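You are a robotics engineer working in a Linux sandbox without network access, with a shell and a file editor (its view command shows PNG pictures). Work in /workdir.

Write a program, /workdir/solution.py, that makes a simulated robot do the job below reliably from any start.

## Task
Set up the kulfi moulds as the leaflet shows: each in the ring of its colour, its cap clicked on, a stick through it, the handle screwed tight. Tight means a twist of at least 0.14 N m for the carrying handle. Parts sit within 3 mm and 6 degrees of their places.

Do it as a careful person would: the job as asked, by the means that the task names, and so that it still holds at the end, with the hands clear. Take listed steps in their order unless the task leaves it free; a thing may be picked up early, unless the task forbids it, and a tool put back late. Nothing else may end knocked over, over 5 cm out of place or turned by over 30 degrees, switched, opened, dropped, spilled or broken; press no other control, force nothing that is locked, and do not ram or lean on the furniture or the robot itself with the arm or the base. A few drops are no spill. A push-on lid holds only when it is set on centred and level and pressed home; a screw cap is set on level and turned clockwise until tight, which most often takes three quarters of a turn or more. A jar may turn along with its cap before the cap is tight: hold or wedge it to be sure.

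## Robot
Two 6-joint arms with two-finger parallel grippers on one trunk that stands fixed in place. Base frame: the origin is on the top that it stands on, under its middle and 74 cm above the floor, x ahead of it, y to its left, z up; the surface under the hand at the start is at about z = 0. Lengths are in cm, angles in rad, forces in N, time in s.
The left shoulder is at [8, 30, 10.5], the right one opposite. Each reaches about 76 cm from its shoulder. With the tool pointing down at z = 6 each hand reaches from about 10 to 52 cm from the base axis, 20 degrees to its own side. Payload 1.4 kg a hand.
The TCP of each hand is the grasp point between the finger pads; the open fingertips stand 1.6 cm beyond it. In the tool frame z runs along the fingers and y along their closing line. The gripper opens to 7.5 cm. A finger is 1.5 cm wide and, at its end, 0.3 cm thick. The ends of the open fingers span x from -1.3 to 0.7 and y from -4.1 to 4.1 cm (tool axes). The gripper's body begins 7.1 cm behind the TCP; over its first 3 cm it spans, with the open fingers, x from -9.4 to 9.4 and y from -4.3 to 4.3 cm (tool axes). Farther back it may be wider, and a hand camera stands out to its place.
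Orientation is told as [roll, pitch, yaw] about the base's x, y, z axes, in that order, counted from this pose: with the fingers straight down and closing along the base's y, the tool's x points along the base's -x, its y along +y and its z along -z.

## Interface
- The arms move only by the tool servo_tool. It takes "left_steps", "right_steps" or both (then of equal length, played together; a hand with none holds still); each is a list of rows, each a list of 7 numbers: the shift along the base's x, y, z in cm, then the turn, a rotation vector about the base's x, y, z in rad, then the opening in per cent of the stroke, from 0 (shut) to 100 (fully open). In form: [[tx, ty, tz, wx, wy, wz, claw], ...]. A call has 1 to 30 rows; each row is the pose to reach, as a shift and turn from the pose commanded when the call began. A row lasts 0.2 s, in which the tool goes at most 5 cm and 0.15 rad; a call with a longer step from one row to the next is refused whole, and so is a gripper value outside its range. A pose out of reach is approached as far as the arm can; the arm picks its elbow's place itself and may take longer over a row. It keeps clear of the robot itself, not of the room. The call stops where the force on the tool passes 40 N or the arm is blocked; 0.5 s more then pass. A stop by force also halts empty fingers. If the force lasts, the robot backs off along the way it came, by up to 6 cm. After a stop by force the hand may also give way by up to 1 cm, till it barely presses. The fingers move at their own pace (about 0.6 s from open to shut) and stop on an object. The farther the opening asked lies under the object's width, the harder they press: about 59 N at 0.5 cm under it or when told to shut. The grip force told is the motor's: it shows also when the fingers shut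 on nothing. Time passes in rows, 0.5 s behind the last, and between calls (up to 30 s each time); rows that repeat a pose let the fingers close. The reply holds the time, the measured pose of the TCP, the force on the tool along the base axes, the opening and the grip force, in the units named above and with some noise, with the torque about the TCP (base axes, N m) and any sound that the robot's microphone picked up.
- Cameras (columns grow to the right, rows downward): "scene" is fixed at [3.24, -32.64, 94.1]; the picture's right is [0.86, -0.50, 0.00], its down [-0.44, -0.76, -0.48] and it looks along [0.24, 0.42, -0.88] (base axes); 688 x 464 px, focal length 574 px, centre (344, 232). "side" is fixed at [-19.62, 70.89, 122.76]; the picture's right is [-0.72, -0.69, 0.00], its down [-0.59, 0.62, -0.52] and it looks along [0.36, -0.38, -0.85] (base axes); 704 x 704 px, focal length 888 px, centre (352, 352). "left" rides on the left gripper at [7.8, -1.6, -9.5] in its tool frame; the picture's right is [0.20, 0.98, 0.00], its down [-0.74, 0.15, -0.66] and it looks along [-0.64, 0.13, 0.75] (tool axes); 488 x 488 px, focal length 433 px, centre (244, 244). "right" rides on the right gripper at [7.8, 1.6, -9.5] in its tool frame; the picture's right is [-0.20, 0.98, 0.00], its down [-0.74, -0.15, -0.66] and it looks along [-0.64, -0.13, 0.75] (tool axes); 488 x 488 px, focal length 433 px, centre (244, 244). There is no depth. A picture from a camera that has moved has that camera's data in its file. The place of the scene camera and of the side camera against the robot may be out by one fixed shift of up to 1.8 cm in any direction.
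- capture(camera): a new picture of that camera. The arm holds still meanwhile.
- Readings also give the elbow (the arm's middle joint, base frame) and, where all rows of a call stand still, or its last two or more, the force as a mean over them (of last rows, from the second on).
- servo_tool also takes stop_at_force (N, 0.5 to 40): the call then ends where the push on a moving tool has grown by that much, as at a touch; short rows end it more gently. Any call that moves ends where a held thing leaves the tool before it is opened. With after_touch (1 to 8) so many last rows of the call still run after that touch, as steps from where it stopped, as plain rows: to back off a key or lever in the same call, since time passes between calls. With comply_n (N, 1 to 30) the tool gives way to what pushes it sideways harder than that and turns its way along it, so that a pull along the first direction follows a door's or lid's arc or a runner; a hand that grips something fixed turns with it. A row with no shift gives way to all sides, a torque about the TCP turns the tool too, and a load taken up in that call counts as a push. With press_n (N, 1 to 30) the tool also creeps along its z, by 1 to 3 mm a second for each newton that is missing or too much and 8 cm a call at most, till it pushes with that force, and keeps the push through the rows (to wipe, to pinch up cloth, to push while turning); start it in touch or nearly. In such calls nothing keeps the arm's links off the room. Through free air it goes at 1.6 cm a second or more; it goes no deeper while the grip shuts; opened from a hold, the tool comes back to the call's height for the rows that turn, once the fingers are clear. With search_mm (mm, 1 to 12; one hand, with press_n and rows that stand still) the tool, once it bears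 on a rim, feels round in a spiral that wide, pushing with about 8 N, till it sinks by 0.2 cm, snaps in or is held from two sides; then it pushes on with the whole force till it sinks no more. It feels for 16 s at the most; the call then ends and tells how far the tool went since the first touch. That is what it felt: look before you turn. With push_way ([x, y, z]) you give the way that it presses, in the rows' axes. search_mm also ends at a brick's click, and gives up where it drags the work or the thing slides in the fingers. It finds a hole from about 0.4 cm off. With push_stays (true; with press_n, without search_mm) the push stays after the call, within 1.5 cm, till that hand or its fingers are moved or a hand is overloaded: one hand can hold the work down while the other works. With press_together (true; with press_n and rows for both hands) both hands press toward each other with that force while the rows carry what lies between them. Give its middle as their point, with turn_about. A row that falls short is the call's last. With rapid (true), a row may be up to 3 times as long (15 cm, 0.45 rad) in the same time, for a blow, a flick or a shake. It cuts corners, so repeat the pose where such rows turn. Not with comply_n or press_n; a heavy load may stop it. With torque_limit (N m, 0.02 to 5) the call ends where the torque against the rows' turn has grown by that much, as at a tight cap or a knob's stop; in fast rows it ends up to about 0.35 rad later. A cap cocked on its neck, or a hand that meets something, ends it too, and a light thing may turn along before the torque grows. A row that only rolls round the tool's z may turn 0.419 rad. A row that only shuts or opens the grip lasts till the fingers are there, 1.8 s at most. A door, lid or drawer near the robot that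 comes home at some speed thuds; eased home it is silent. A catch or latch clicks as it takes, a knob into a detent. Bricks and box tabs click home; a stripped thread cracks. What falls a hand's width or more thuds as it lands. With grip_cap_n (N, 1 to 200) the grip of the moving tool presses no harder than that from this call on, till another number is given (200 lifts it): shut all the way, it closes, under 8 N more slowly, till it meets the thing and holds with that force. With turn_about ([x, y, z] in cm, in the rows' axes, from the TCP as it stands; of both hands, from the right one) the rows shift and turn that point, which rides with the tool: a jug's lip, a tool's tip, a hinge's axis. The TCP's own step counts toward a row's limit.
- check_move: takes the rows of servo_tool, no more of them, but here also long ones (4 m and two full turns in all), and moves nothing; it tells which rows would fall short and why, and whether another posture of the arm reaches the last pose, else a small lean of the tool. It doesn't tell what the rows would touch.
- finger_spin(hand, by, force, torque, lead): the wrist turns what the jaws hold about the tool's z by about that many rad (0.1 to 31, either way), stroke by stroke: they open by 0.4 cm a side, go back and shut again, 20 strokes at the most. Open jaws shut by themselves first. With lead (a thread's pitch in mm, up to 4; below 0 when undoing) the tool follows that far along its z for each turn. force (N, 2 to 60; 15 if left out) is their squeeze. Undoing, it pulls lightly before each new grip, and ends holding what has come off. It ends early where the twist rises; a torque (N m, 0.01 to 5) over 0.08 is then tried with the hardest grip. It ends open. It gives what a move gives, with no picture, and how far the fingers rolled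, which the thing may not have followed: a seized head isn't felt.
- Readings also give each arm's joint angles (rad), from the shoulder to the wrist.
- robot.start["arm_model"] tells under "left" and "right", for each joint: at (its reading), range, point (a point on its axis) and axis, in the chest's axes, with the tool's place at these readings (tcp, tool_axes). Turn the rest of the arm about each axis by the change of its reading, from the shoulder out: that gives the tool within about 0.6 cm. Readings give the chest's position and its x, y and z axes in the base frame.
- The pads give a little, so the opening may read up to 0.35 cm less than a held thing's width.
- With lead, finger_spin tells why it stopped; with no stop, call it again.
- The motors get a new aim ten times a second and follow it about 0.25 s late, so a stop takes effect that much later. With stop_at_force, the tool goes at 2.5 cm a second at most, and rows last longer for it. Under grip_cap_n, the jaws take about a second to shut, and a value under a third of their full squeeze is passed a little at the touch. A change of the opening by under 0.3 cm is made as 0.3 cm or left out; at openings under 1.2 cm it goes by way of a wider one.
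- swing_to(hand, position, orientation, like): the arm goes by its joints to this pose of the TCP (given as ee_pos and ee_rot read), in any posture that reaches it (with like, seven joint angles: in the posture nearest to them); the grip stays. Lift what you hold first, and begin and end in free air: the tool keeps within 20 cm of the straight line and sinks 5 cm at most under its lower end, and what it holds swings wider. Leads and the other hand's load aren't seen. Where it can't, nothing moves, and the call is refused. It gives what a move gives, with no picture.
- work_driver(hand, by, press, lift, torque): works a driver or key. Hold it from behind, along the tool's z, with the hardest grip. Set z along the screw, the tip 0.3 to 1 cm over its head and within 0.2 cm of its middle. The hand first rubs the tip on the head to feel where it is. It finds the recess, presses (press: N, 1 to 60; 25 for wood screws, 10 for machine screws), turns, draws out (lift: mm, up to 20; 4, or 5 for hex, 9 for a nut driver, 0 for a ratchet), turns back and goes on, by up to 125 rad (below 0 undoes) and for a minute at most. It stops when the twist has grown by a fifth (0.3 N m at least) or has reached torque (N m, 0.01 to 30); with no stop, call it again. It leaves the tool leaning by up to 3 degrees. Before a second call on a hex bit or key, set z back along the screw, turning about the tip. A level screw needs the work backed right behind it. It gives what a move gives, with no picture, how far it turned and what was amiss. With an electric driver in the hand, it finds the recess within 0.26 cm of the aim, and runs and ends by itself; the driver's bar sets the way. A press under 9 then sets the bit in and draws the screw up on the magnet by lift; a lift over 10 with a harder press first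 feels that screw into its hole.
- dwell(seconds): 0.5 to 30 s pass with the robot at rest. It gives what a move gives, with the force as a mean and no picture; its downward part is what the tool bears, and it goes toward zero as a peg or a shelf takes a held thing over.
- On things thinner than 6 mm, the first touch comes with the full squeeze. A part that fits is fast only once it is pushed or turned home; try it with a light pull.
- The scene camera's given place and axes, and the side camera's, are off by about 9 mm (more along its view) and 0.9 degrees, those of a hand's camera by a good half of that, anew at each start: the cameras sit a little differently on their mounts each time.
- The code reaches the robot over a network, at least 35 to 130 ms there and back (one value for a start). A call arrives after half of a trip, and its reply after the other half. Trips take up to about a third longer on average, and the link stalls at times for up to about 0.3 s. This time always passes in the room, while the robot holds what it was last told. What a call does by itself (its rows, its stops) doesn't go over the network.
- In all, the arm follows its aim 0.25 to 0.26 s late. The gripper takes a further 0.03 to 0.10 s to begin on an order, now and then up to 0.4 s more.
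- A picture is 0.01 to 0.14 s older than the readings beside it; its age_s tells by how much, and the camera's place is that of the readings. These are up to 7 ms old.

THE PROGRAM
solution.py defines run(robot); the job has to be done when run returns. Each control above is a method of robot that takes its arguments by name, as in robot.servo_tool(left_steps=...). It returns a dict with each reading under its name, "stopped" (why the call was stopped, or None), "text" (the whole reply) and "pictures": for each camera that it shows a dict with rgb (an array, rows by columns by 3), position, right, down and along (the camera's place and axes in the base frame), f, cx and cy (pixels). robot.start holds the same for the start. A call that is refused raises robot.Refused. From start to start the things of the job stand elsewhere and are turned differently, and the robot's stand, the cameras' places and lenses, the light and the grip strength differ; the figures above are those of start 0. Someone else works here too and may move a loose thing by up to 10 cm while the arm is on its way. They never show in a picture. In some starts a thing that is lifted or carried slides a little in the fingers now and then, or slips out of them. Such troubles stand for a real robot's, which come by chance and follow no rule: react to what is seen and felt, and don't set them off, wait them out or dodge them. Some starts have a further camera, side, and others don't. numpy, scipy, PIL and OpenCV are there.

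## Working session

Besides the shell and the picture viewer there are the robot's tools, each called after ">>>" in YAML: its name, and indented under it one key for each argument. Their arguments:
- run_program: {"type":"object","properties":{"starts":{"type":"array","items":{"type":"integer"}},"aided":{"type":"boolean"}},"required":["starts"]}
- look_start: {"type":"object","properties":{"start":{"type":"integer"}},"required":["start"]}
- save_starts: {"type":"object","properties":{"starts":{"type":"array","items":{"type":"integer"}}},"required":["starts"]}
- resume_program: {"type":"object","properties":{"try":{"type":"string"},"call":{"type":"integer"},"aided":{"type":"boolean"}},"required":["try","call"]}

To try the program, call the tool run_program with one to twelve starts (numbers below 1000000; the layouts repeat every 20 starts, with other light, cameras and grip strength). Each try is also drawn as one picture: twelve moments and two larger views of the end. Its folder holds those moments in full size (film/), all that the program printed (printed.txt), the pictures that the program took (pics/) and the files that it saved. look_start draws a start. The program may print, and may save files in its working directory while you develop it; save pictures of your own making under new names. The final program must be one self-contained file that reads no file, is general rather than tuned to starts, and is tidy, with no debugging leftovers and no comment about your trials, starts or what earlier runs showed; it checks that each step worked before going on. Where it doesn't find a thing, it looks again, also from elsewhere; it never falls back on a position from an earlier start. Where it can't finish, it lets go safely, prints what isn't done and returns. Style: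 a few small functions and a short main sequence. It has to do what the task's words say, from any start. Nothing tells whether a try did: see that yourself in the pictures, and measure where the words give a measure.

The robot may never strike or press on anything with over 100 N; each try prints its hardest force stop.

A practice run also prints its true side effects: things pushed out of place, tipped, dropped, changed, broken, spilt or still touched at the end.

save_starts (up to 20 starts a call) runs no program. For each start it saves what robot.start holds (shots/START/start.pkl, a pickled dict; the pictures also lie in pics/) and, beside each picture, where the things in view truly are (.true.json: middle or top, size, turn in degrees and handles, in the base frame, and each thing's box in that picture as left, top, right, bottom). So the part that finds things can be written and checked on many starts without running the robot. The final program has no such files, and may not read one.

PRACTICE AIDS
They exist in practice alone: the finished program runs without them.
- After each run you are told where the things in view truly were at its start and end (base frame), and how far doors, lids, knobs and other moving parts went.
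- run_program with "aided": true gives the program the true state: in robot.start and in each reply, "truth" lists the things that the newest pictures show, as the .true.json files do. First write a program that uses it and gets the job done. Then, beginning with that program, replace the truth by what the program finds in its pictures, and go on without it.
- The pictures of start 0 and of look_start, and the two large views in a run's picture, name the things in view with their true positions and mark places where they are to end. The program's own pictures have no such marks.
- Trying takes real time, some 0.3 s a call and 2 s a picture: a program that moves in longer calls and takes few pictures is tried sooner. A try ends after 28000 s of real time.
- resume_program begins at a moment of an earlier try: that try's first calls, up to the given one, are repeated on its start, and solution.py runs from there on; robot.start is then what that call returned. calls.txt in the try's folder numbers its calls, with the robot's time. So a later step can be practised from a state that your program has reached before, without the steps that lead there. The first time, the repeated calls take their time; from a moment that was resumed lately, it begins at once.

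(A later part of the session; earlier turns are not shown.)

```bash
cd /workdir; cat src/30_room.py src/60_scene.py src/90_main.py
```

```text
# ---------------------------------------------------------------- keeping clear

# Balls (x, y, z, radius) that cover the robot. A finger's y counts outward from its pad.
FINGER_BALLS = np.array([
    [0.35, 0.15, 1.3, 0.35], [-0.45, 0.15, 1.2, 0.4], [0.2, 0.3, 0.1, 0.45], [-1.2, 0.3, 0.1, 0.5],
    [0.1, 0.45, -1.4, 0.6], [-2.4, 0.45, -1.3, 0.6], [-0.2, 1.0, -3.1, 1.0], [-1.9, 1.0, -3.1, 1.0], [-3.7, 1.0, -3.3, 1.0],
    [-0.8, 2.0, -5.7, 1.8], [-3.3, 2.0, -5.7, 1.8], [-5.8, 2.0, -6.2, 1.7], [-8.2, 2.0, -6.4, 1.6]])
BODY_BALLS = np.array([     # the last three are the camera
    [-1.3, 2.3, -8.6, 2.2], [-1.3, -2.3, -8.6, 2.2], [-7.5, 2.3, -8.6, 2.2], [-7.5, -2.3, -8.6, 2.2], [-1, 0, -9, 1.9], [-4.4, 0, -9.3, 2.2],
    [-7.7, 0, -8.9, 1.9], [-4.4, 2.4, -8.9, 1.9], [-4.4, -2.4, -8.9, 1.9], [-4.4, 0, -11.5, 3.3], [-4.4, 0, -15.5, 3.3], [1.5, 0.8, -12, 1.3], [5, 1.3, -11.3, 1.3], [8.4, 1.7, -10.3, 2.1]])
LINK_BALLS = [np.array([[0, 0, 0, 4.2], [0, 0, 5, 4.0], [0, 0, 10, 3.5], [0, 0, 15, 3.5], [0, 0, 20.5, 4.2]]),
              np.array([[0, 0, 0, 5.5], [6, 0, 5, 4.5], [12, 0, 6, 3.5], [18, 0, 6, 3.5]]),
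              np.array([[0, 0, 0, 4.5]]), np.array([[0, 0, 3, 3.5], [0, 0, 6.5, 3.3]])]
NO_BALLS = np.zeros((0, 4))


def carried(pose, balls):
    points = apply(pose, balls[:, :3])
    return np.concatenate([points, np.broadcast_to(balls[:, 3:], points.shape[:-1] + (1,))], -1).astype(np.float32)


def hand_balls(side, opening):
    finger = FINGER_BALLS + [0, opening / 2, 0, 0]
    return np.vstack([finger, finger * [1, -1, 1, 1], BODY_BALLS * [1, -1 if side == "left" else 1, 1, 1]])


def corner_gap(a, b):
    return np.where((a > 0) & (b > 0), np.sqrt(a * a + b * b), np.maximum(a, b))


class Solid:
    """A box about its pose, grown sideways by a radius: a cylinder if it has no width. In planning, it counts as no nearer than least."""

    def __init__(self, pose, half, radius=0.0, least=-99.0):
        self.pose, self.half, self.radius, self.least = pose, np.float32(half), radius, least
        self.back = inv(pose).astype(np.float32)

    def gap(self, points):
        x, y, z = abs(self.back[:3, :3] @ points.reshape(-1, 3).T + self.back[:3, 3:]) - self.half[:, None]
        return corner_gap(corner_gap(x, y) - self.radius, z).reshape(points.shape[:-1])

    @property
    def corners(self):
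        box = np.unique(grid(*np.outer(self.half, [-1, 1])), axis=0)
        return apply(self.pose, (box[:, None] + pos(turn(2, np.arange(12) * 30 * DEG) @ shift([self.radius, 0, 0]))).reshape(-1, 3))


def rod(a, b, radius):
    a, b = np.asarray(a, float), np.asarray(b, float)
    return Solid(standing((a + b) / 2, unit(b - a)), (0, 0, np.linalg.norm(b - a) / 2), radius)


POLE = [rod((0, 0, 0), (0, 0, 5), 6), rod((0, 0, 5), (0, 0, 12), 4.5), rod((0, 0, 8), (-12, 0, 45), 4.5)]
MOUNTS = [Solid(base @ shift(-10.5 * UP), (4.6, 11.3, 8)) for base in BASES.values()]


def arm_solids(arm, q):
    """An arm at joint angles q, from its base plate out to its fingers."""
    shoulder, elbow, _, wrist, tool = arm.links(q)
    return [Solid(arm.base @ shift([0, 0, -10.5]), (3.6, 10.3, 0.3)), rod(pos(arm.base) - 10.5 * UP, pos(arm.base) - UP, 4),
            rod(pos(shoulder @ shift(-4 * UP)), pos(elbow), 4.5), Solid(elbow @ shift([0, 0, 2]), (5.5, 5, 7.5)), Solid(elbow @ shift([15, 0, 6]), (14, 4, 4.5)),
            Solid(wrist @ shift([-2, 0, 3]), (7, 4, 7)), Solid(tool @ shift([-4.3, 0, -12]), (5.5, 5, 5.5)),
            rod(*apply(tool, np.array([[0, 0, -11.5], [10, 0, -10]])), 3.5), Solid(tool @ shift([-4.3, 0, -2.5]), (5.5, 6.5, 4.2))]


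def body_gap(balls):
    """How far balls are from the arms' bases, as wide as the controller takes those to be."""
    x, y, z = balls[..., 0] - 6.25, abs(abs(balls[..., 1]) - 30), balls[..., 2]
    plate, column = np.sqrt(x**2 + (y - 7.5).clip(0)**2 + (z - 3.2)**2) - 4.9, np.sqrt(x**2 + y**2 + (z - 10.6).clip(0)**2) - 6.3
    return (np.minimum(plate, column) - balls[..., 3]).min(-1)


class Room:
    """Solids that one arm has to keep clear of."""

    def __init__(self, arm, solids):
        self.arm, self.solids, self.foot = arm, solids, arm_solids(arm, arm.q)[1]

    def gaps(self, q, opening, load=NO_BALLS):
        return np.maximum(self.true_gaps(q, opening, load), [-99, -99] + [solid.least for solid in self.solids])

    def true_gaps(self, q, opening, load):
        """At joint angles q, how far the arm with its load (balls in the tool frame) is from itself, from barred postures and from each solid.

        Barred are the postures that the controller refuses, and those with the wrist over the base's axis, where it may swing round.
        """
        frames, bare = self.arm.links(q), hand_balls(self.arm.side, opening)
        hand = carried(frames[-1], np.vstack([bare, load]))
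        reach = (pos(frames[3] - self.arm.base) * turn(2, q[..., 0])[..., :3, 0]).sum(-1)
        barred = np.minimum(body_gap(carried(forward(self.arm.nominal, q), bare[:-3])), reach - 4)
        arm = np.concatenate([carried(frame, balls) for frame, balls in zip(frames, LINK_BALLS)], -2)
        apart = np.linalg.norm(hand[..., None, :3] - arm[..., None, :8, :3], axis=-1) - hand[..., None, 3] - arm[..., None, :8, 3]
        own = np.minimum(apart.min(-1) - 0.5, self.foot.gap(hand[..., :3]) - hand[..., 3]).min(-1)
        balls = np.concatenate([hand, arm[..., 3:, :]], -2)
        points, radii = np.ascontiguousarray(balls[..., :3]), balls[..., 3]
        return np.stack([own, np.minimum(barred, 3 * barred)] + [(solid.gap(points) - radii).min(-1) for solid in self.solids], -1)

    def route(self, goal, load, stops, margin):
        """The shortest way through joint space that is clear by a margin: straight, or by one or two of the stops. None if there is none."""
        def length(a, b):
            return np.linalg.norm((a - b) * [1.6, 1.2, 1.2, 1, 0.8, 0.7], axis=-1)

        def clear(a, b):
            q = a[..., None, :] + np.linspace(0, 1, 24)[1:-1, None] * (b - a)[..., None, :]
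            away = np.linalg.norm(pos(arm.forward(q))[..., None, :] - pos(ends), axis=-1)
            needed = np.minimum(margin, (end_gaps + 0.2 * away[..., None]).min(-2))
            return (self.true_gaps(q, opening, load) > needed).all((-1, -2))

        arm, start, opening = self.arm, self.arm.q, max(self.arm.width, self.arm.opening)
        ends, end_gaps = arm.forward(np.array([start, goal])), self.true_gaps(np.array([start, goal]), opening, load)
        end_gaps = np.minimum(0.75 * end_gaps, end_gaps) - 0.15
        if clear(start, goal):
            return [goal]
        raised = [shift([*(back * unit(pos(arm.base) - pos(end))[:2]), up]) @ end @ turn(1, -tilt * DEG)
                  for end in ends for up in (3, 7, 12, 17) for tilt in (-20, 0, 15, 30) for back in (-5, 0, 7)]
        stops = np.vstack([arm.inverse(np.array(raised)), stops[np.argsort(length(stops, start) + length(stops, goal))[:60]]])
        stops = stops[joint_room(stops) > 0.04]
        stops = stops[(self.true_gaps(stops, opening, load) > np.minimum(0.6 * margin, end_gaps.min(0) + 1)).all(-1)]
        first, last = stops[clear(start, stops)], stops[clear(stops, goal)]
        total = length(start, first)[:, None] + length(first[:, None], last) + length(last, goal) + 0.3 * (first[:, None] != last).any(-1)
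        i, j = np.unravel_index(np.argsort(total, axis=None)[:400], total.shape)
        for n in range(0, len(i), 20):
            a, b = first[i[n:n + 20]], last[j[n:n + 20]]
            for k in np.flatnonzero(clear(a, b)):
                return [a[k], goal] if (a[k] == b[k]).all() else [a[k], b[k], goal]
        return None


# ---------------------------------------------------------------- the parts and the scene

def grip_poses(heights, tilts, depth=0.0, skews=(0,)):
    """Tool poses in a part's frame: the point of its axis at each height lies by depth beyond the TCP."""
    return np.array([shift(height * UP) @ hand_pose(0, tilt * DEG) @ shift([0.2, 0, -depth]) @ turn(2, skew * DEG)
                     for height, tilt, skew in grid(heights, tilts, skews)])


def either_way(*tilts):
    return np.r_[tilts, np.negative(tilts)]


def axis_balls(*balls):
    return np.array([[0, 0, height, radius] for height, radius in balls], float)


class Part:
    """A loose part. Its pose has its foot for origin and its axis for z.

    shape, top: all of it, and what shows once it is home. rests: how it may lie about. balls: the room it takes in the hand.
    Heights of its foot: entry, where it meets its seat; seat, where the hand lets go; rest, where it ends.
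    It is lined up by gap over its entry, to within play, up to so many tries; a thin part takes both hands' cameras for that.
    It is best held by a hand that leans by best_tilt, and pressed home by one that leans by no more than most_tilt.
    """

    lift, opening, thin, tight, most_tilt, tries = 5.5, FULL_OPENING, False, True, 180, 3

    def __init__(self, shade, ring=None):
        self.shade, self.ring = shade, ring
        self.pose, self.done, self.failed_tools = None, False, ()

    def __str__(self):
        return type(self).__name__.lower() if self.ring is None else f"{COLOURS[self.ring]} {type(self).__name__.lower()}"

    @property
    def lying(self):
        return self.pose[2, 2] < 0.6

    @property
    def middle(self):
        return pos(self.pose @ shift(self.shape.length / 2 * UP))

    def grips(self, goal):
        """The grips that serve to take it to a goal on the table, or home if there is none."""
        if self.lying and goal is not None and goal[2, 2] < 0.6:
            return self.turning_grips
        return self.lying_grips if self.lying else self.standing_grips

    @property
    def shown(self):
        return self.top if self.done else self.shape

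    def approach(self, tools):
        """From where the open hand comes in to these poses."""
        return 5 * unit(UP - tools[..., :3, 1] * tools[..., 2:3, 1])


class Mould(Part):
    shape, top = MOULD, Turned([(1.8, 4.7, 2.19, 7.67), (2.19, 7.67, 2.19, 8.8)], [(2.19, 8.8), (2.045, 8.8)])
    rests = leaning(0, 0.45) + leaning(83, 1.6, 18) + leaning(28, 0.8, 45)
    balls = axis_balls((1, 1.4), (3, 1.6), (5, 1.9), (7.3, 2.4))
    standing_grips = grip_poses([7.5], [5, 15, 25, 35, 45, -15, -30])
    lying_grips = grip_poses([7.2], either_way(48, 55, 62, 70, 83, 96, 110, 124), 0.2)
    turning_grips = grip_poses([7.2, 4.6], either_way(70, 83, 96, 110), 0.2)
    widths, force, best_tilt = (3.2, 4.7), 15, 22
    entry, seat, rest, gap, play = 5.0, 0.7, 0.7, 0.8, 0.3


class Cap(Part):
    shape = top = CAP
    rests = leaning(0, 0.45)
    balls = np.c_[circle(1.6, 0.6, 6)[0], np.full(6, 1.0)]
    standing_grips = lying_grips = turning_grips = grip_poses([0.62], [0, 7, 14, 20, 30, 40, 50, -12], 1.15)
    widths, force, best_tilt, most_tilt, opening = (4.6, 5.3), 40, 10, 20, 7.0
    entry, seat, rest, gap, play = 9.5, 8.7, 8.7, 1.6, 0.15


class Stick(Part):
    shape, top = STICK, Turned([(0.3, 9.7, 0.3, 13.5)], [(0.3, 13.5)])
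    rests = leaning(90, 0.3, 5)[:36] + leaning(90, 1.2, 5)[:36]
    balls = axis_balls(*[(height, 0.4) for height in np.arange(0.3, 13.5, 1.6)])
    standing_grips = np.concatenate([grip_poses([height], [tilt], 0.6) for height, tilt in [(6.9, 22), (6.4, 30), (5.7, 38), (5.3, 46), (5.2, 54)]])
    lying_grips = grip_poses([4.5], either_way(48, 55, 62, 76, 90), 1.3)
    turning_grips = grip_poses([6.7], either_way(76, 90), 1.3)
    widths, force, best_tilt, opening, lift, thin = (0.25, 0.9), 40, 25, 3.0, 5.3, True
    entry, seat, rest, gap, play, tries = 10.6, 7.6, 1.1, 0.7, 0.12, 1

    @property
    def shown(self):
        return super().shown if self.done or self.lying else STICK_IN_HOLDER

    def approach(self, tools):
        return super().approach(tools) if self.lying else -4.5 * tools[..., :3, 2]


class Handle(Part):
    shape = top = HANDLE
    rests = leaning(87, 1.4, 8)
    balls = axis_balls((0.8, 1.2), (3, 0.5), (5, 0.5), (7, 0.5), (9, 0.6), (11, 1.8))
    standing_grips = lying_grips = grip_poses([10.95], [52, 58, 64, 70], 0.7)
    turning_grips = np.concatenate([grip_poses([height], either_way(76, 90, 104), depth, (-18, 0, 18)) for height, depth in [(5, 1.1), (7.5, 1.1), (10.95, 1)]])
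    widths, force, best_tilt, opening, thin, tight = (0.45, 3.4), 50, 58, 5.5, True, False
    entry, seat, rest, gap, play = 6.6, 5.9, 5.35, 0.7, 0.1


TABLE = Solid(shift([30, 0, -10.5]), (200, 200, 10))     # floors count half a centimetre low, so that fingertips may reach them


class Scene:
    """Where everything is, as far as it is known."""

    def __init__(self):
        self.moulds, self.caps = ([kind(shade, ring) for ring, shade in enumerate(COLOURS)] for kind in (Mould, Cap))
        self.sticks, self.handle = [Stick("wood") for _ in COLOURS], Handle("white")
        self.parts = self.moulds + self.caps + self.sticks + [self.handle]
        self.stand, self.boards, self.leaflet, self.holder, self.clutter, self.spots = None, [], [], [], [], None

    def overhang(self, points):
        """How far points lie beyond the edge of the nearest board."""
        beyond = [np.moveaxis(abs(apply(board.back, points)) - board.half, -1, 0) for board in self.boards]
        return np.min([corner_gap(x, y) for x, y, _ in beyond] + [np.full(points.shape[:-1], 99)], 0)

    def floor(self, points):
        return 0.9 * (self.overhang(points) < 0)

    def things(self, *but):
        """The solids that stand on the table."""
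        stand = [] if self.stand is None else [Solid(self.stand @ shift(2.5 * UP), (0, 0, 2.5), 10), Solid(self.stand @ shift(5.8 * UP), (0, 0, 0.8), 1)]
        return self.leaflet + self.holder + stand + [solid for part in self.parts if part.pose is not None and part not in but for solid in part.shape.solids(part.pose)]

    def solids(self, *but):
        return [TABLE] + POLE + self.boards + self.clutter + self.things(*but)

    def stacks(self, part):
        """The solids that the rings may hold by the time that a part is taken home."""
        kinds = [] if part.done else {Cap: [Mould, Cap], Handle: [Mould, Cap, Stick]}.get(type(part), [])
        return [solid for ring in range(len(COLOURS)) for kind in kinds for solid in kind.top.solids(self.home(ring, kind.rest))]

    def stack(self, part):
        """The part, and the parts under it in its ring."""
        column = [] if part.ring is None or not (part.done or part.thin) else [self.moulds[part.ring], self.caps[part.ring]]
        return [part] + column[:self.parts.index(part) // len(COLOURS)]

    def move_stand(self, pose):
        for part in self.parts:
            if part.done:
                part.pose = level(pose) @ inv(self.stand) @ part.pose
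        self.stand = level(pose)

    def note_home(self, part):
        part.done, part.pose = True, self.seat(part) @ shift(part.rest * UP)

    def under(self, part):
        return {Cap: self.moulds, Stick: self.caps}[type(part)][part.ring] if isinstance(part, (Cap, Stick)) else None

    def seat(self, part):
        """The frame, at table height, on whose axis a part belongs."""
        under = self.under(part)
        return under.pose @ shift(-under.rest * UP) if under else self.home(part.ring, 0)

    def home(self, ring, height):
        return shift(pos(self.stand @ shift(height * UP + (0 if ring is None else RING_PLACES[ring]))))

    def lean(self, part):
        """How far the top of a part that is home is off its place."""
        return np.linalg.norm(pos((part.pose - self.home(part.ring, part.rest)) @ shift(part.shape.length * UP))[:2])

    @property
    def free_rings(self):
        return set(range(len(COLOURS))) - {stick.ring for stick in self.sticks if stick.done}

    @property
    def tops(self):
        """The heights and radii at which each ring's colour shows from above."""
        return [[(5, 0, 2.8), (10, 0, 2.5) if cap.done else (9.5, 0, 2.2)] if mould.done else [(5, 1.8, 2.8)] for mould, cap in zip(self.moulds, self.caps)]

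    def fit_stand(self, view, guess, slack=(1.5, 1.5, 2.5, 0.07, 0.07, 0.1)):
        """The stand, with the parts that it has got, in one view, from a guess that is right to about half a centimetre."""
        seated = [part for part in self.moulds + self.caps + self.sticks if part.done]
        tips = [pos(inv(self.stand) @ part.pose @ shift(part.shape.length * UP)) for part in seated]
        places = [*RING_PLACES, (0, 0, 0)] + [(x, y, part.rest) for part, (x, y, _) in zip(seated, tips)]
        scale = view.f / np.linalg.norm(pos(guess) - pos(view.pose))
        rough = Fit(Group([RING_EDGE] * 6 + [PLATE] + [part.top.silhouette for part in seated], places), guess,
                    [view.tinted(*HUES)], slack, np.round(scale * np.array([0.7, 0.6, 0.45]) + 1))
        shape = Group([RING] * 6 + [PLATE] + [part.top for part in seated], places)
        return max((Fit(shape, guess, [view], slack, (5, 4, 3, 3, 2, 2, 2), start=start) for start in (rough.x, None)), key=lambda fit: fit.support)

    def unhidden(self, views, point, *but):
        """The views without the things that stand in front of a point."""
        solids = [solid for solid in self.things(*but) if solid.corners[:, 2].max() > point[2] - 1.5]
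        for view in views:
            eye = pos(view.pose)
            sight = np.linspace(eye, point, 30)
            yield view.without([solid.corners for solid in solids
                                if np.linalg.norm((pos(solid.pose) - eye)[:2]) < np.linalg.norm((point - eye)[:2]) + 1 and solid.gap(sight).min() < 7])

    def bare(self, view, stick):
        """The view without other things and the boards' edges, which look much like a lying stick."""
        rims = [apply(board.pose, np.array([[1, 1, 1], [-1, 1, 1], [-1, -1, 1], [1, -1, 1], [1, 1, 1]]) * board.half) for board in self.boards]
        edges = [rod(a, b, 0.6) for rim in rims for a, b in zip(rim, rim[1:])]
        return view.without([solid.corners for solid in edges]).without([solid.corners for solid in self.clutter + self.things(stick)], 12)

    def resting(self, shape, guess):
        """The poses near a guess in which a shape may rest on the table or the boards."""
        if guess[2, 2] > 0.6 and shape in (MOULD, CAP):
            foot, radius = pos(guess @ shift(0.6 * shape.length * UP)) * [1, 1, 0], shape.cones[0, 0]
            rim = circle(radius, 0, 24)[0]
            beyond, slope = self.overhang(foot[None])[0], self.overhang(foot + rim).clip(-0.7) @ rim
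            poses = [shift(foot + z * UP) for z, able in ((0.9, beyond < 0.7), (0, beyond > radius - 0.7)) if able]
            if shape is CAP and 0.4 - radius < beyond < radius + 0.3:
                poses += [standing(foot + z * UP, unit(UP + rise * unit(slope))) for z, rise in ((0.6, 0.22), (0.9, 0.36))]
            return poses + ([guess] if guess[2, 2] < 0.99 else [])
        ends, poses = apply(guess, np.outer([0.05, 0.93], shape.length * UP)) * [1, 1, 0], []
        for pair in (ends, ends[::-1])[:1 + (shape is HANDLE)]:
            floors = np.maximum(self.floor(pair), self.floor(pair.mean(0)[None]) * (shape is STICK))
            foot, head = pair + np.outer(floors + [shape.cones[0, 0], shape.cones[:, 2].max()], UP)
            poses.append(standing(foot - 0.05 * shape.length * unit(head - foot), unit(head - foot)))
        return poses

    def lying_at(self, spot, shape):
        return [self.resting(shape, spot @ lying @ shift(-shape.length / 2 * UP))[0] for lying in leaning(90, 0, 45)]

    def search(self, part, overhead, count=3):
        """The fit of a part that is best in the overhead's views, or None. For a stick, places where it couldn't be taken count less."""
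        points, shade, fits = overhead.places + 1.5 * UP, part.shade, []
        allowed = (np.min([solid.gap(points) for solid in POLE + MOUNTS + self.things(part)], 0) > 0.5) * np.interp(points[..., 0], [-3, 3, 52, 62], [0.3, 1, 1, 0.3])
        if part.shape is STICK:
            overhead, shade = Overhead([self.bare(view, part) for view in overhead.views], *overhead.bounds), "thin wood"
        for guess in overhead.likely(part.shape, shade, part.rests, count, allowed):
            views = sorted(overhead.views, key=lambda view: -np.prod(filling(view, part.shape, part.shade, guess)) * view.f / np.linalg.norm(pos(view.pose) - pos(guess)))
            views = list(self.unhidden(views[:6], apply(guess, part.shape.core)[1], part))
            for pose in self.resting(part.shape, guess):
                loose = 0.04 if 1e-3 < abs(pose[2, 2]) < 0.999 else 0.003
                fits.append(refine(part.shape, shade, pose, views, (1.5, 1.5, 0.02, loose, loose, 0.2)))
        for fit in fits:
            middle = apply(fit.pose, part.shape.core)[1]
            fit.merit *= 0.6 if any(solid.gap(middle) < -1 for solid in self.clutter + MOUNTS) else 1
            fit.merit *= 0.87 if part.shade == "white" and any(solid.gap(middle) < 3 for solid in self.leaflet) else 1
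            fit.failures = sum(rod(*apply(fit.pose, part.shape.core)[::2], 0).gap(pos(tool)) < 3 for tool in part.failed_tools)
        return max(fits, key=lambda fit: fit.merit * (0.75 if part.shape is STICK else 1)**fit.failures, default=None)

    def map_fixtures(self, overhead):
        """Finds the boards, the leaflet, the sticks in their holder, and whatever else takes up room."""
        def fitted(shape, shade, guess):
            return Fit(shape, guess, [view.tinted(shade) for view in overhead.views], (1, 1, 0.005, 1e-4, 1e-4, 0.05), (10, 7, 5, 4)).pose

        self.boards = [Solid(fitted(BOARD, "wood", guess), (*BOARD.half, 0.4)) for guess in overhead.likely(BOARD, "wood", headings(4, 12), 2)]
        beyond = overhead.places[..., 0] > pos(self.stand)[0] + 12
        for guess in overhead.likely(LEAFLET, "white", headings(4, 16), 1, beyond):
            edge = fitted(LEAFLET, "table", guess) @ shift([-LEAFLET.half[0], 0, 0])
            self.leaflet = [Solid(edge @ turn(1, LEAFLET_LEAN) @ shift([1, 0, 15]), (1, LEAFLET.half[1], 16)), Solid(edge @ shift([11, 0, 1]), (10, LEAFLET.half[1], 1))]
        self.map_holder(overhead)
        self.map_clutter(overhead)

    def map_holder(self, overhead):
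        """Finds the holder by the sticks that may still stand in it, and notes those that do."""
        places = {stick: place for stick, place in zip(self.sticks, HOLDER_PLACES) if not stick.done and (stick.pose is None or not stick.lying)}
        shafts, away = Group([SHAFT] * len(places), list(places.values())), np.linalg.norm(overhead.places - pos(self.stand), axis=-1)
        allowed = (away > 12) * (np.linalg.norm(overhead.places - pos(self.holder[0].pose), axis=-1) < 12 if self.holder else self.floor(overhead.places) > 0)
        for guess in overhead.likely(shafts, "upright", headings(3, 15), 1, allowed):
            fit = Fit(shafts, guess, overhead.views, (0.5, 0.5, 0.005, 1e-4, 1e-4, 0.05), (4, 3, 3, 2), 1.5)
            poses = {stick: shift(pos(fit.pose @ shift(place))) for stick, place in places.items()}
            there = [stick for stick in poses if not self.holder or any(Fit(SHAFT, poses[stick] @ lean, overhead.views, (0.3, 0.3, 0.01, 0.02, 0.02, 0.01), (4, 3, 2, 2), 1).support > 0.55
                                                                        for lean in [np.eye(4), *IN_HOLE])]
            if there:
                self.holder = [Solid(fit.pose @ shift(2.2 * UP), (4, 7.5, 2.2))]
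            for stick in there:
                stick.pose = poses[stick]

    def map_clutter(self, overhead):
        table, wood = overhead.map("table", 0.5), overhead.map("wood", 0.5)
        seen, known = table[..., 1] > 0.1, np.min([solid.gap(overhead.places + 0.3 * UP) for solid in self.solids()[1:]], 0) < 1.5
        surely, maybe = (cv2.morphologyEx((seen & ~known & (table[..., 0] < share * table[..., 1])).astype(np.uint8), cv2.MORPH_OPEN, np.ones((size, size)))
                         for share, size in ((0.3, 14), (0.55, 12)))
        count, labels = cv2.connectedComponents(surely | (maybe & cv2.dilate(surely, np.ones((33, 33)))))
        self.clutter = []
        for label in range(1, count):
            middle, size, angle = cv2.minAreaRect(overhead.places[labels == label][:, :2].astype(np.float32))
            pose, half = shift([*middle, 0]) @ turn(2, angle * DEG), np.divide(size, 2)
            self.clutter += [Solid(pose, (*half, 2.5)), Solid(pose, (*half + 1, 11), least=0.4)]
        bare = seen & (table[..., 0] + wood[..., 0] > 0.6 * table[..., 1])
        self.spots = overhead.places[::4, ::4][cv2.blur(bare.astype(np.float32), (14, 14))[::4, ::4] > 0.95]

    def free_spots(self, part):
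        """Poses for a part to stand in, on level ground, and how much room each has."""
        floors = self.floor(self.spots[:, None] + circle(3.5, 0, 12)[0])
        spots = (self.spots + floors[:, :1] * UP)[np.ptp(floors, axis=1) == 0]
        return shift(spots), np.min([solid.gap(spots + 1.5 * UP) for solid in POLE + self.clutter + self.things(part)], 0)


# ---------------------------------------------------------------- the job

def run(robot):
    job = Job(robot)
    scene = job.scene
    try:
        job.get_ready()
        job.lay_out([cap for cap in scene.caps if hemmed_in(job, cap)])
        job.install(scene.moulds)
        job.lay_out([scene.handle])
        job.install(scene.caps)
        job.install(scene.sticks)
        job.install([scene.handle])
    except Exception as failure:
        job.tell(f"stopped: {failure}")
    job.finish()
```

```bash
cd /workdir; cat src/20_arm.py; cat dev/t_lean.py; cat /tmp/t1.py; cat mkfinal.sh
```

```text
# ---------------------------------------------------------------- arms

FRICTION = np.array([4, 12, 12, 12, 10, 8]) * 1e-3     # how far each joint stops short of its command
STIFFNESS = np.array([80, 80, 80, 10, 10, 10]) * 100   # N cm / rad
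WRIST_LEAD = np.array([0, 0, 0, 0.55, 0.55, 0.55])     # rows by which the slower joints are led
SHOULDER, FULL_OPENING = np.eye(6)[1], 7.5


def eased(n):
    shares = np.arange(1, n + 1) / n
    return shares - np.sin(2 * np.pi * shares) / 9


class Failed(Exception):
    """A step did not work."""


class Arm:
    """One arm. Joint angles are as the motors read them; poses are true ones, by the calibrated base and joint offsets."""

    def __init__(self, robot, side):
        self.robot, self.side = robot, side
        self.nominal = self.base = BASES[side]
        self.offset = np.zeros(6)
        self.opening, self.snapped = FULL_OPENING, False
        self.note(robot.start)
        self.aim = self.q

    def note(self, reply):
        side = self.side
        pose = shift(reply[side + "_ee_pos"])
        pose[:3, :3] = Rotation.from_euler("xyz", reply[side + "_ee_rot"]).as_matrix()
        self.q = inverse(self.nominal, pose @ turn(1, np.pi))
        self.width = reply[side + "_grip_width"]
        self.force, self.torque = np.array(reply[side + "_force"]), np.array(reply[side + "_wrist_torque"])
        self.snapped |= "snap" in reply.get("text", "")
        self.reply = reply

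    def links(self, q):
        return links(self.base, q + self.offset + droop(q))

    def forward(self, q):
        return self.links(q)[-1]

    def inverse(self, pose):
        q = inverse(self.base, pose) - self.offset
        return q - droop(q - droop(q))

    @property
    def pose(self):
        return self.forward(self.q)

    def jacobian(self, point):
        """Shift of a point that rides with the tool, and turn of the tool, for each joint."""
        return difference(self.forward(self.q + 1e-5 * np.eye(6)) @ shift(point), self.pose @ shift(point)).T / 1e-5

    def send(self, commands, **options):
        """Plays commanded joint angles as rows, in as many calls as it takes. Tells whether a torque limit ended them."""
        commands = np.clip(commands, np.minimum(LOWER + 0.015 - [0, 0, 0.1, 0, 0, 0], self.aim), np.maximum(UPPER - 0.015, self.aim))
        poses = [forward(self.nominal, self.aim)]
        for pose in forward(self.nominal, commands):
            n = int(max(np.linalg.norm(pos(pose) - pos(poses[-1])) / 4.9, np.linalg.norm(rotvec(pose @ inv(poses[-1]))) / 0.147)) + 1
            poses.extend(between(poses[-1], pose, np.arange(1, n + 1) / n))
        for first in range(0, len(poses) - 1, 30):
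            part = np.array(poses[first + 1:first + 31])
            rows, lead = np.c_[difference(part, poses[first]), np.full(len(part), 100 * self.opening / FULL_OPENING)].tolist(), self.aim - self.q
            try:
                self.note(self.robot.servo_tool(**{self.side + "_steps": rows}, **options))
            except self.robot.Refused as refusal:
                raise Failed(f"a move was refused: {refusal}")
            stop = self.reply["stopped"]
            if stop or "out of reach" in self.reply["text"]:
                self.aim, twisted = self.q + (0 if stop else lead), "torque grew" in (stop or "")
                if twisted or not stop and np.linalg.norm(pos(forward(self.nominal, self.q) - poses[-1])) < 2.5:
                    return twisted
                raise Failed(f"the {self.side} arm was stopped: {stop or 'out of reach'}")
            self.aim = inverse(self.nominal, part[-1])
        self.aim = commands[-1]
        return False

    def follow(self, path, rest=1, **options):
        """Moves through joint angles, one set a row, making up for friction and for the slow wrist."""
        path = np.vstack([self.q, np.clip(path, LOWER, UPPER), np.clip(path[-1], LOWER, UPPER)])
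        held, slack, commands = self.q, np.clip(self.aim - self.q, -2.5 * FRICTION, 2.5 * FRICTION), []
        for before, now, after in zip(path, path[1:], path[2:]):
            way, moves = np.sign(now - held), abs(now - held) > 1e-3
            slack = np.where(moves, way * np.maximum(way * slack, FRICTION), slack)
            held = np.where(moves, now, held)
            commands.append(held + slack + WRIST_LEAD * (after - before) / 2 * (len(path) > 3))
        commands += [held + slack] * rest
        return self.send(commands, **options)

    def swing(self, stops):
        """Moves through free air from one set of joint angles to the next."""
        path = []
        for a, b in zip([self.q] + stops, stops):
            poses = self.forward(a + np.outer(np.linspace(0, 1, 9), b - a))
            steps = difference(poses[1:], poses[:-1])
            rows = np.maximum(np.linalg.norm(steps[:, :3], axis=1) / 2.9, np.linalg.norm(steps[:, 3:], axis=1) / 0.085).sum()
            path.extend(a + np.outer(eased(int(max(rows, abs(b - a).max() / 0.12)) + 1), b - a))
        self.follow(np.array(path))
        short = stops[-1] - self.q
        self.aim = self.aim - np.where(abs(short) > 0.03, 1, 0.2) * short

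    def line(self, goal, step=3.0, rest=1):
        """Moves the tool straight to goal, easing in and out; a joint at its limit stays there."""
        way = difference(goal, self.pose)
        n = int(max(np.linalg.norm(way[:3]) / step, np.linalg.norm(way[3:]) / 0.09)) + 1
        path = self.inverse(between(self.pose, goal, eased(n)))
        if joint_room(path).min() < -0.25:
            raise Failed("a straight move leaves the arm's reach")
        self.follow(path, rest)

    def arc(self, goal, point, height):
        """The pose from which the shoulder alone lowers a point that rides with the tool by height, ending at goal."""
        return self.forward(self.inverse(goal).clip(LOWER - 0.2) + SHOULDER * height / self.jacobian(point)[2, 1])

    def dip(self, goal, point):
        """Brings a point to the height at which goal has it. The shoulder does it alone, so that no other joint's friction throws it aside."""
        rise = pos((goal - self.pose) @ shift(point))[2]
        if abs(rise) > 0.12:
            self.follow(self.q + np.outer(eased(int(abs(rise) / 0.25) + 1), SHOULDER * rise / self.jacobian(point)[2, 1]))

    def trim(self, goal, point, within):
        """Brings a point the last millimetres sideways to where goal has it, with the wrist alone."""
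        weights = np.array([1, 1, 0.1, 2, 2, 2])
        for _ in range(4):
            miss = difference(goal @ shift(point), self.pose @ shift(point))
            if np.hypot(*miss[:2]) < within:
                return
            change = np.linalg.lstsq(weights[:, None] * self.jacobian(point)[:, 3:], weights * miss, rcond=None)[0]
            self.follow(np.array([self.q + np.r_[0, 0, 0, change]]))

    def settle(self, goal, point=(0, 0, 0), within=0.08, height=0.25):
        """Brings a point that rides with the tool to where goal has it."""
        for _ in range(4):
            miss = difference(goal @ shift(point), self.pose @ shift(point))
            if np.hypot(*miss[:2]) > 0.6 or abs(miss[2]) > 0.8 or np.linalg.norm(miss[3:]) > 2.5 * DEG:
                self.line(goal, 0.6, rest=0)
            elif abs(miss[2]) > height:
                self.dip(goal, point)
        self.trim(goal, point, within)

    def press(self, force, point=(0, 0, 0), rows=4):
        """Bears down through a point that rides with the tool, by leading the soft joints."""
        bend = self.jacobian(point)[2] * -force / STIFFNESS
        self.send(self.aim + np.outer(np.arange(1, rows + 1) / rows, bend))

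    def relax(self):
        """Stops pressing on whatever the tool bears on."""
        self.send([self.q + np.clip(self.aim - self.q, -FRICTION, FRICTION) / 2])

    def grip(self, opening, force=None):
        self.opening = opening
        self.send([self.aim], **({"grip_cap_n": force} if force else {}))
__name__='x';exec(open('/workdir/dev/replay.py').read())
job=offline('x_start102',0);sc=job.scene;P=pictures('035_start102')
for p in sc.moulds+sc.caps: sc.note_home(p)
for k,s in enumerate(sc.sticks[1:]): s.ring=k+1;sc.note_home(s)
st=sc.sticks[0];st.pose=None;st.ring=0
sc.handle.pose=None
def V(a,b):
    out=[]
    for t,c,f in P:
        if a<t<b and c in('left','right'):
            for h in job.hands: h.q=h.parking;h.width=3.0
            h=job.hands[c=='right'];v=job.look(h,load(f)).without(hand_solids(1.9) and [apply(h.forward(job.look(h,load(f)).q),x) for x in hand_solids(1.9)]);v.t=t;out.append(v)
    return out
sc.handle.pose=sc.search(sc.handle,job.overhead(V(1440,1500)),4).pose
def show(f): return f and (round(f.merit,2),round(f.support,2),f.seen,placed(st,f.pose).middle,f.pose[:3,2])
exec(open('/workdir/dev/t_lean.py').read())
print(sc.handle.middle)
for a,b in((1440,1506),(1440,1514),(1560,1630),(1560,1646),(1690,1752),(1690,1762)):
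    t=time.process_time();vs=V(a,b);f=sc.search(st,job.overhead(vs),4);print(a,b,len(vs),show(f),round(time.process_time()-t,1))
vs=V(1476,1540)
mont([label(draw(sc.bare(v,st),[(STICK,f.pose)],1,mask=True),str(v.t)) for v in vs],'/workdir/v/m.png',4) if 0 else None
ims=[np.array(label(draw(sc.bare(v,st),[(STICK,f.pose)],1,mask=True),str(v.t))) for v in vs if v.t in(1477.2,1490.9,1501.2,1513.7,1526.2,1538.8)]
Image.fromarray(np.vstack([np.hstack(ims[:3]),np.hstack(ims[3:6])])).save('/workdir/v/m.png')
#!/bin/bash
cd /workdir; cat src/[1-9]*.py | grep -v -E '^\s*(ev|checkpoint)\(' > ${1:-solution.py}
```

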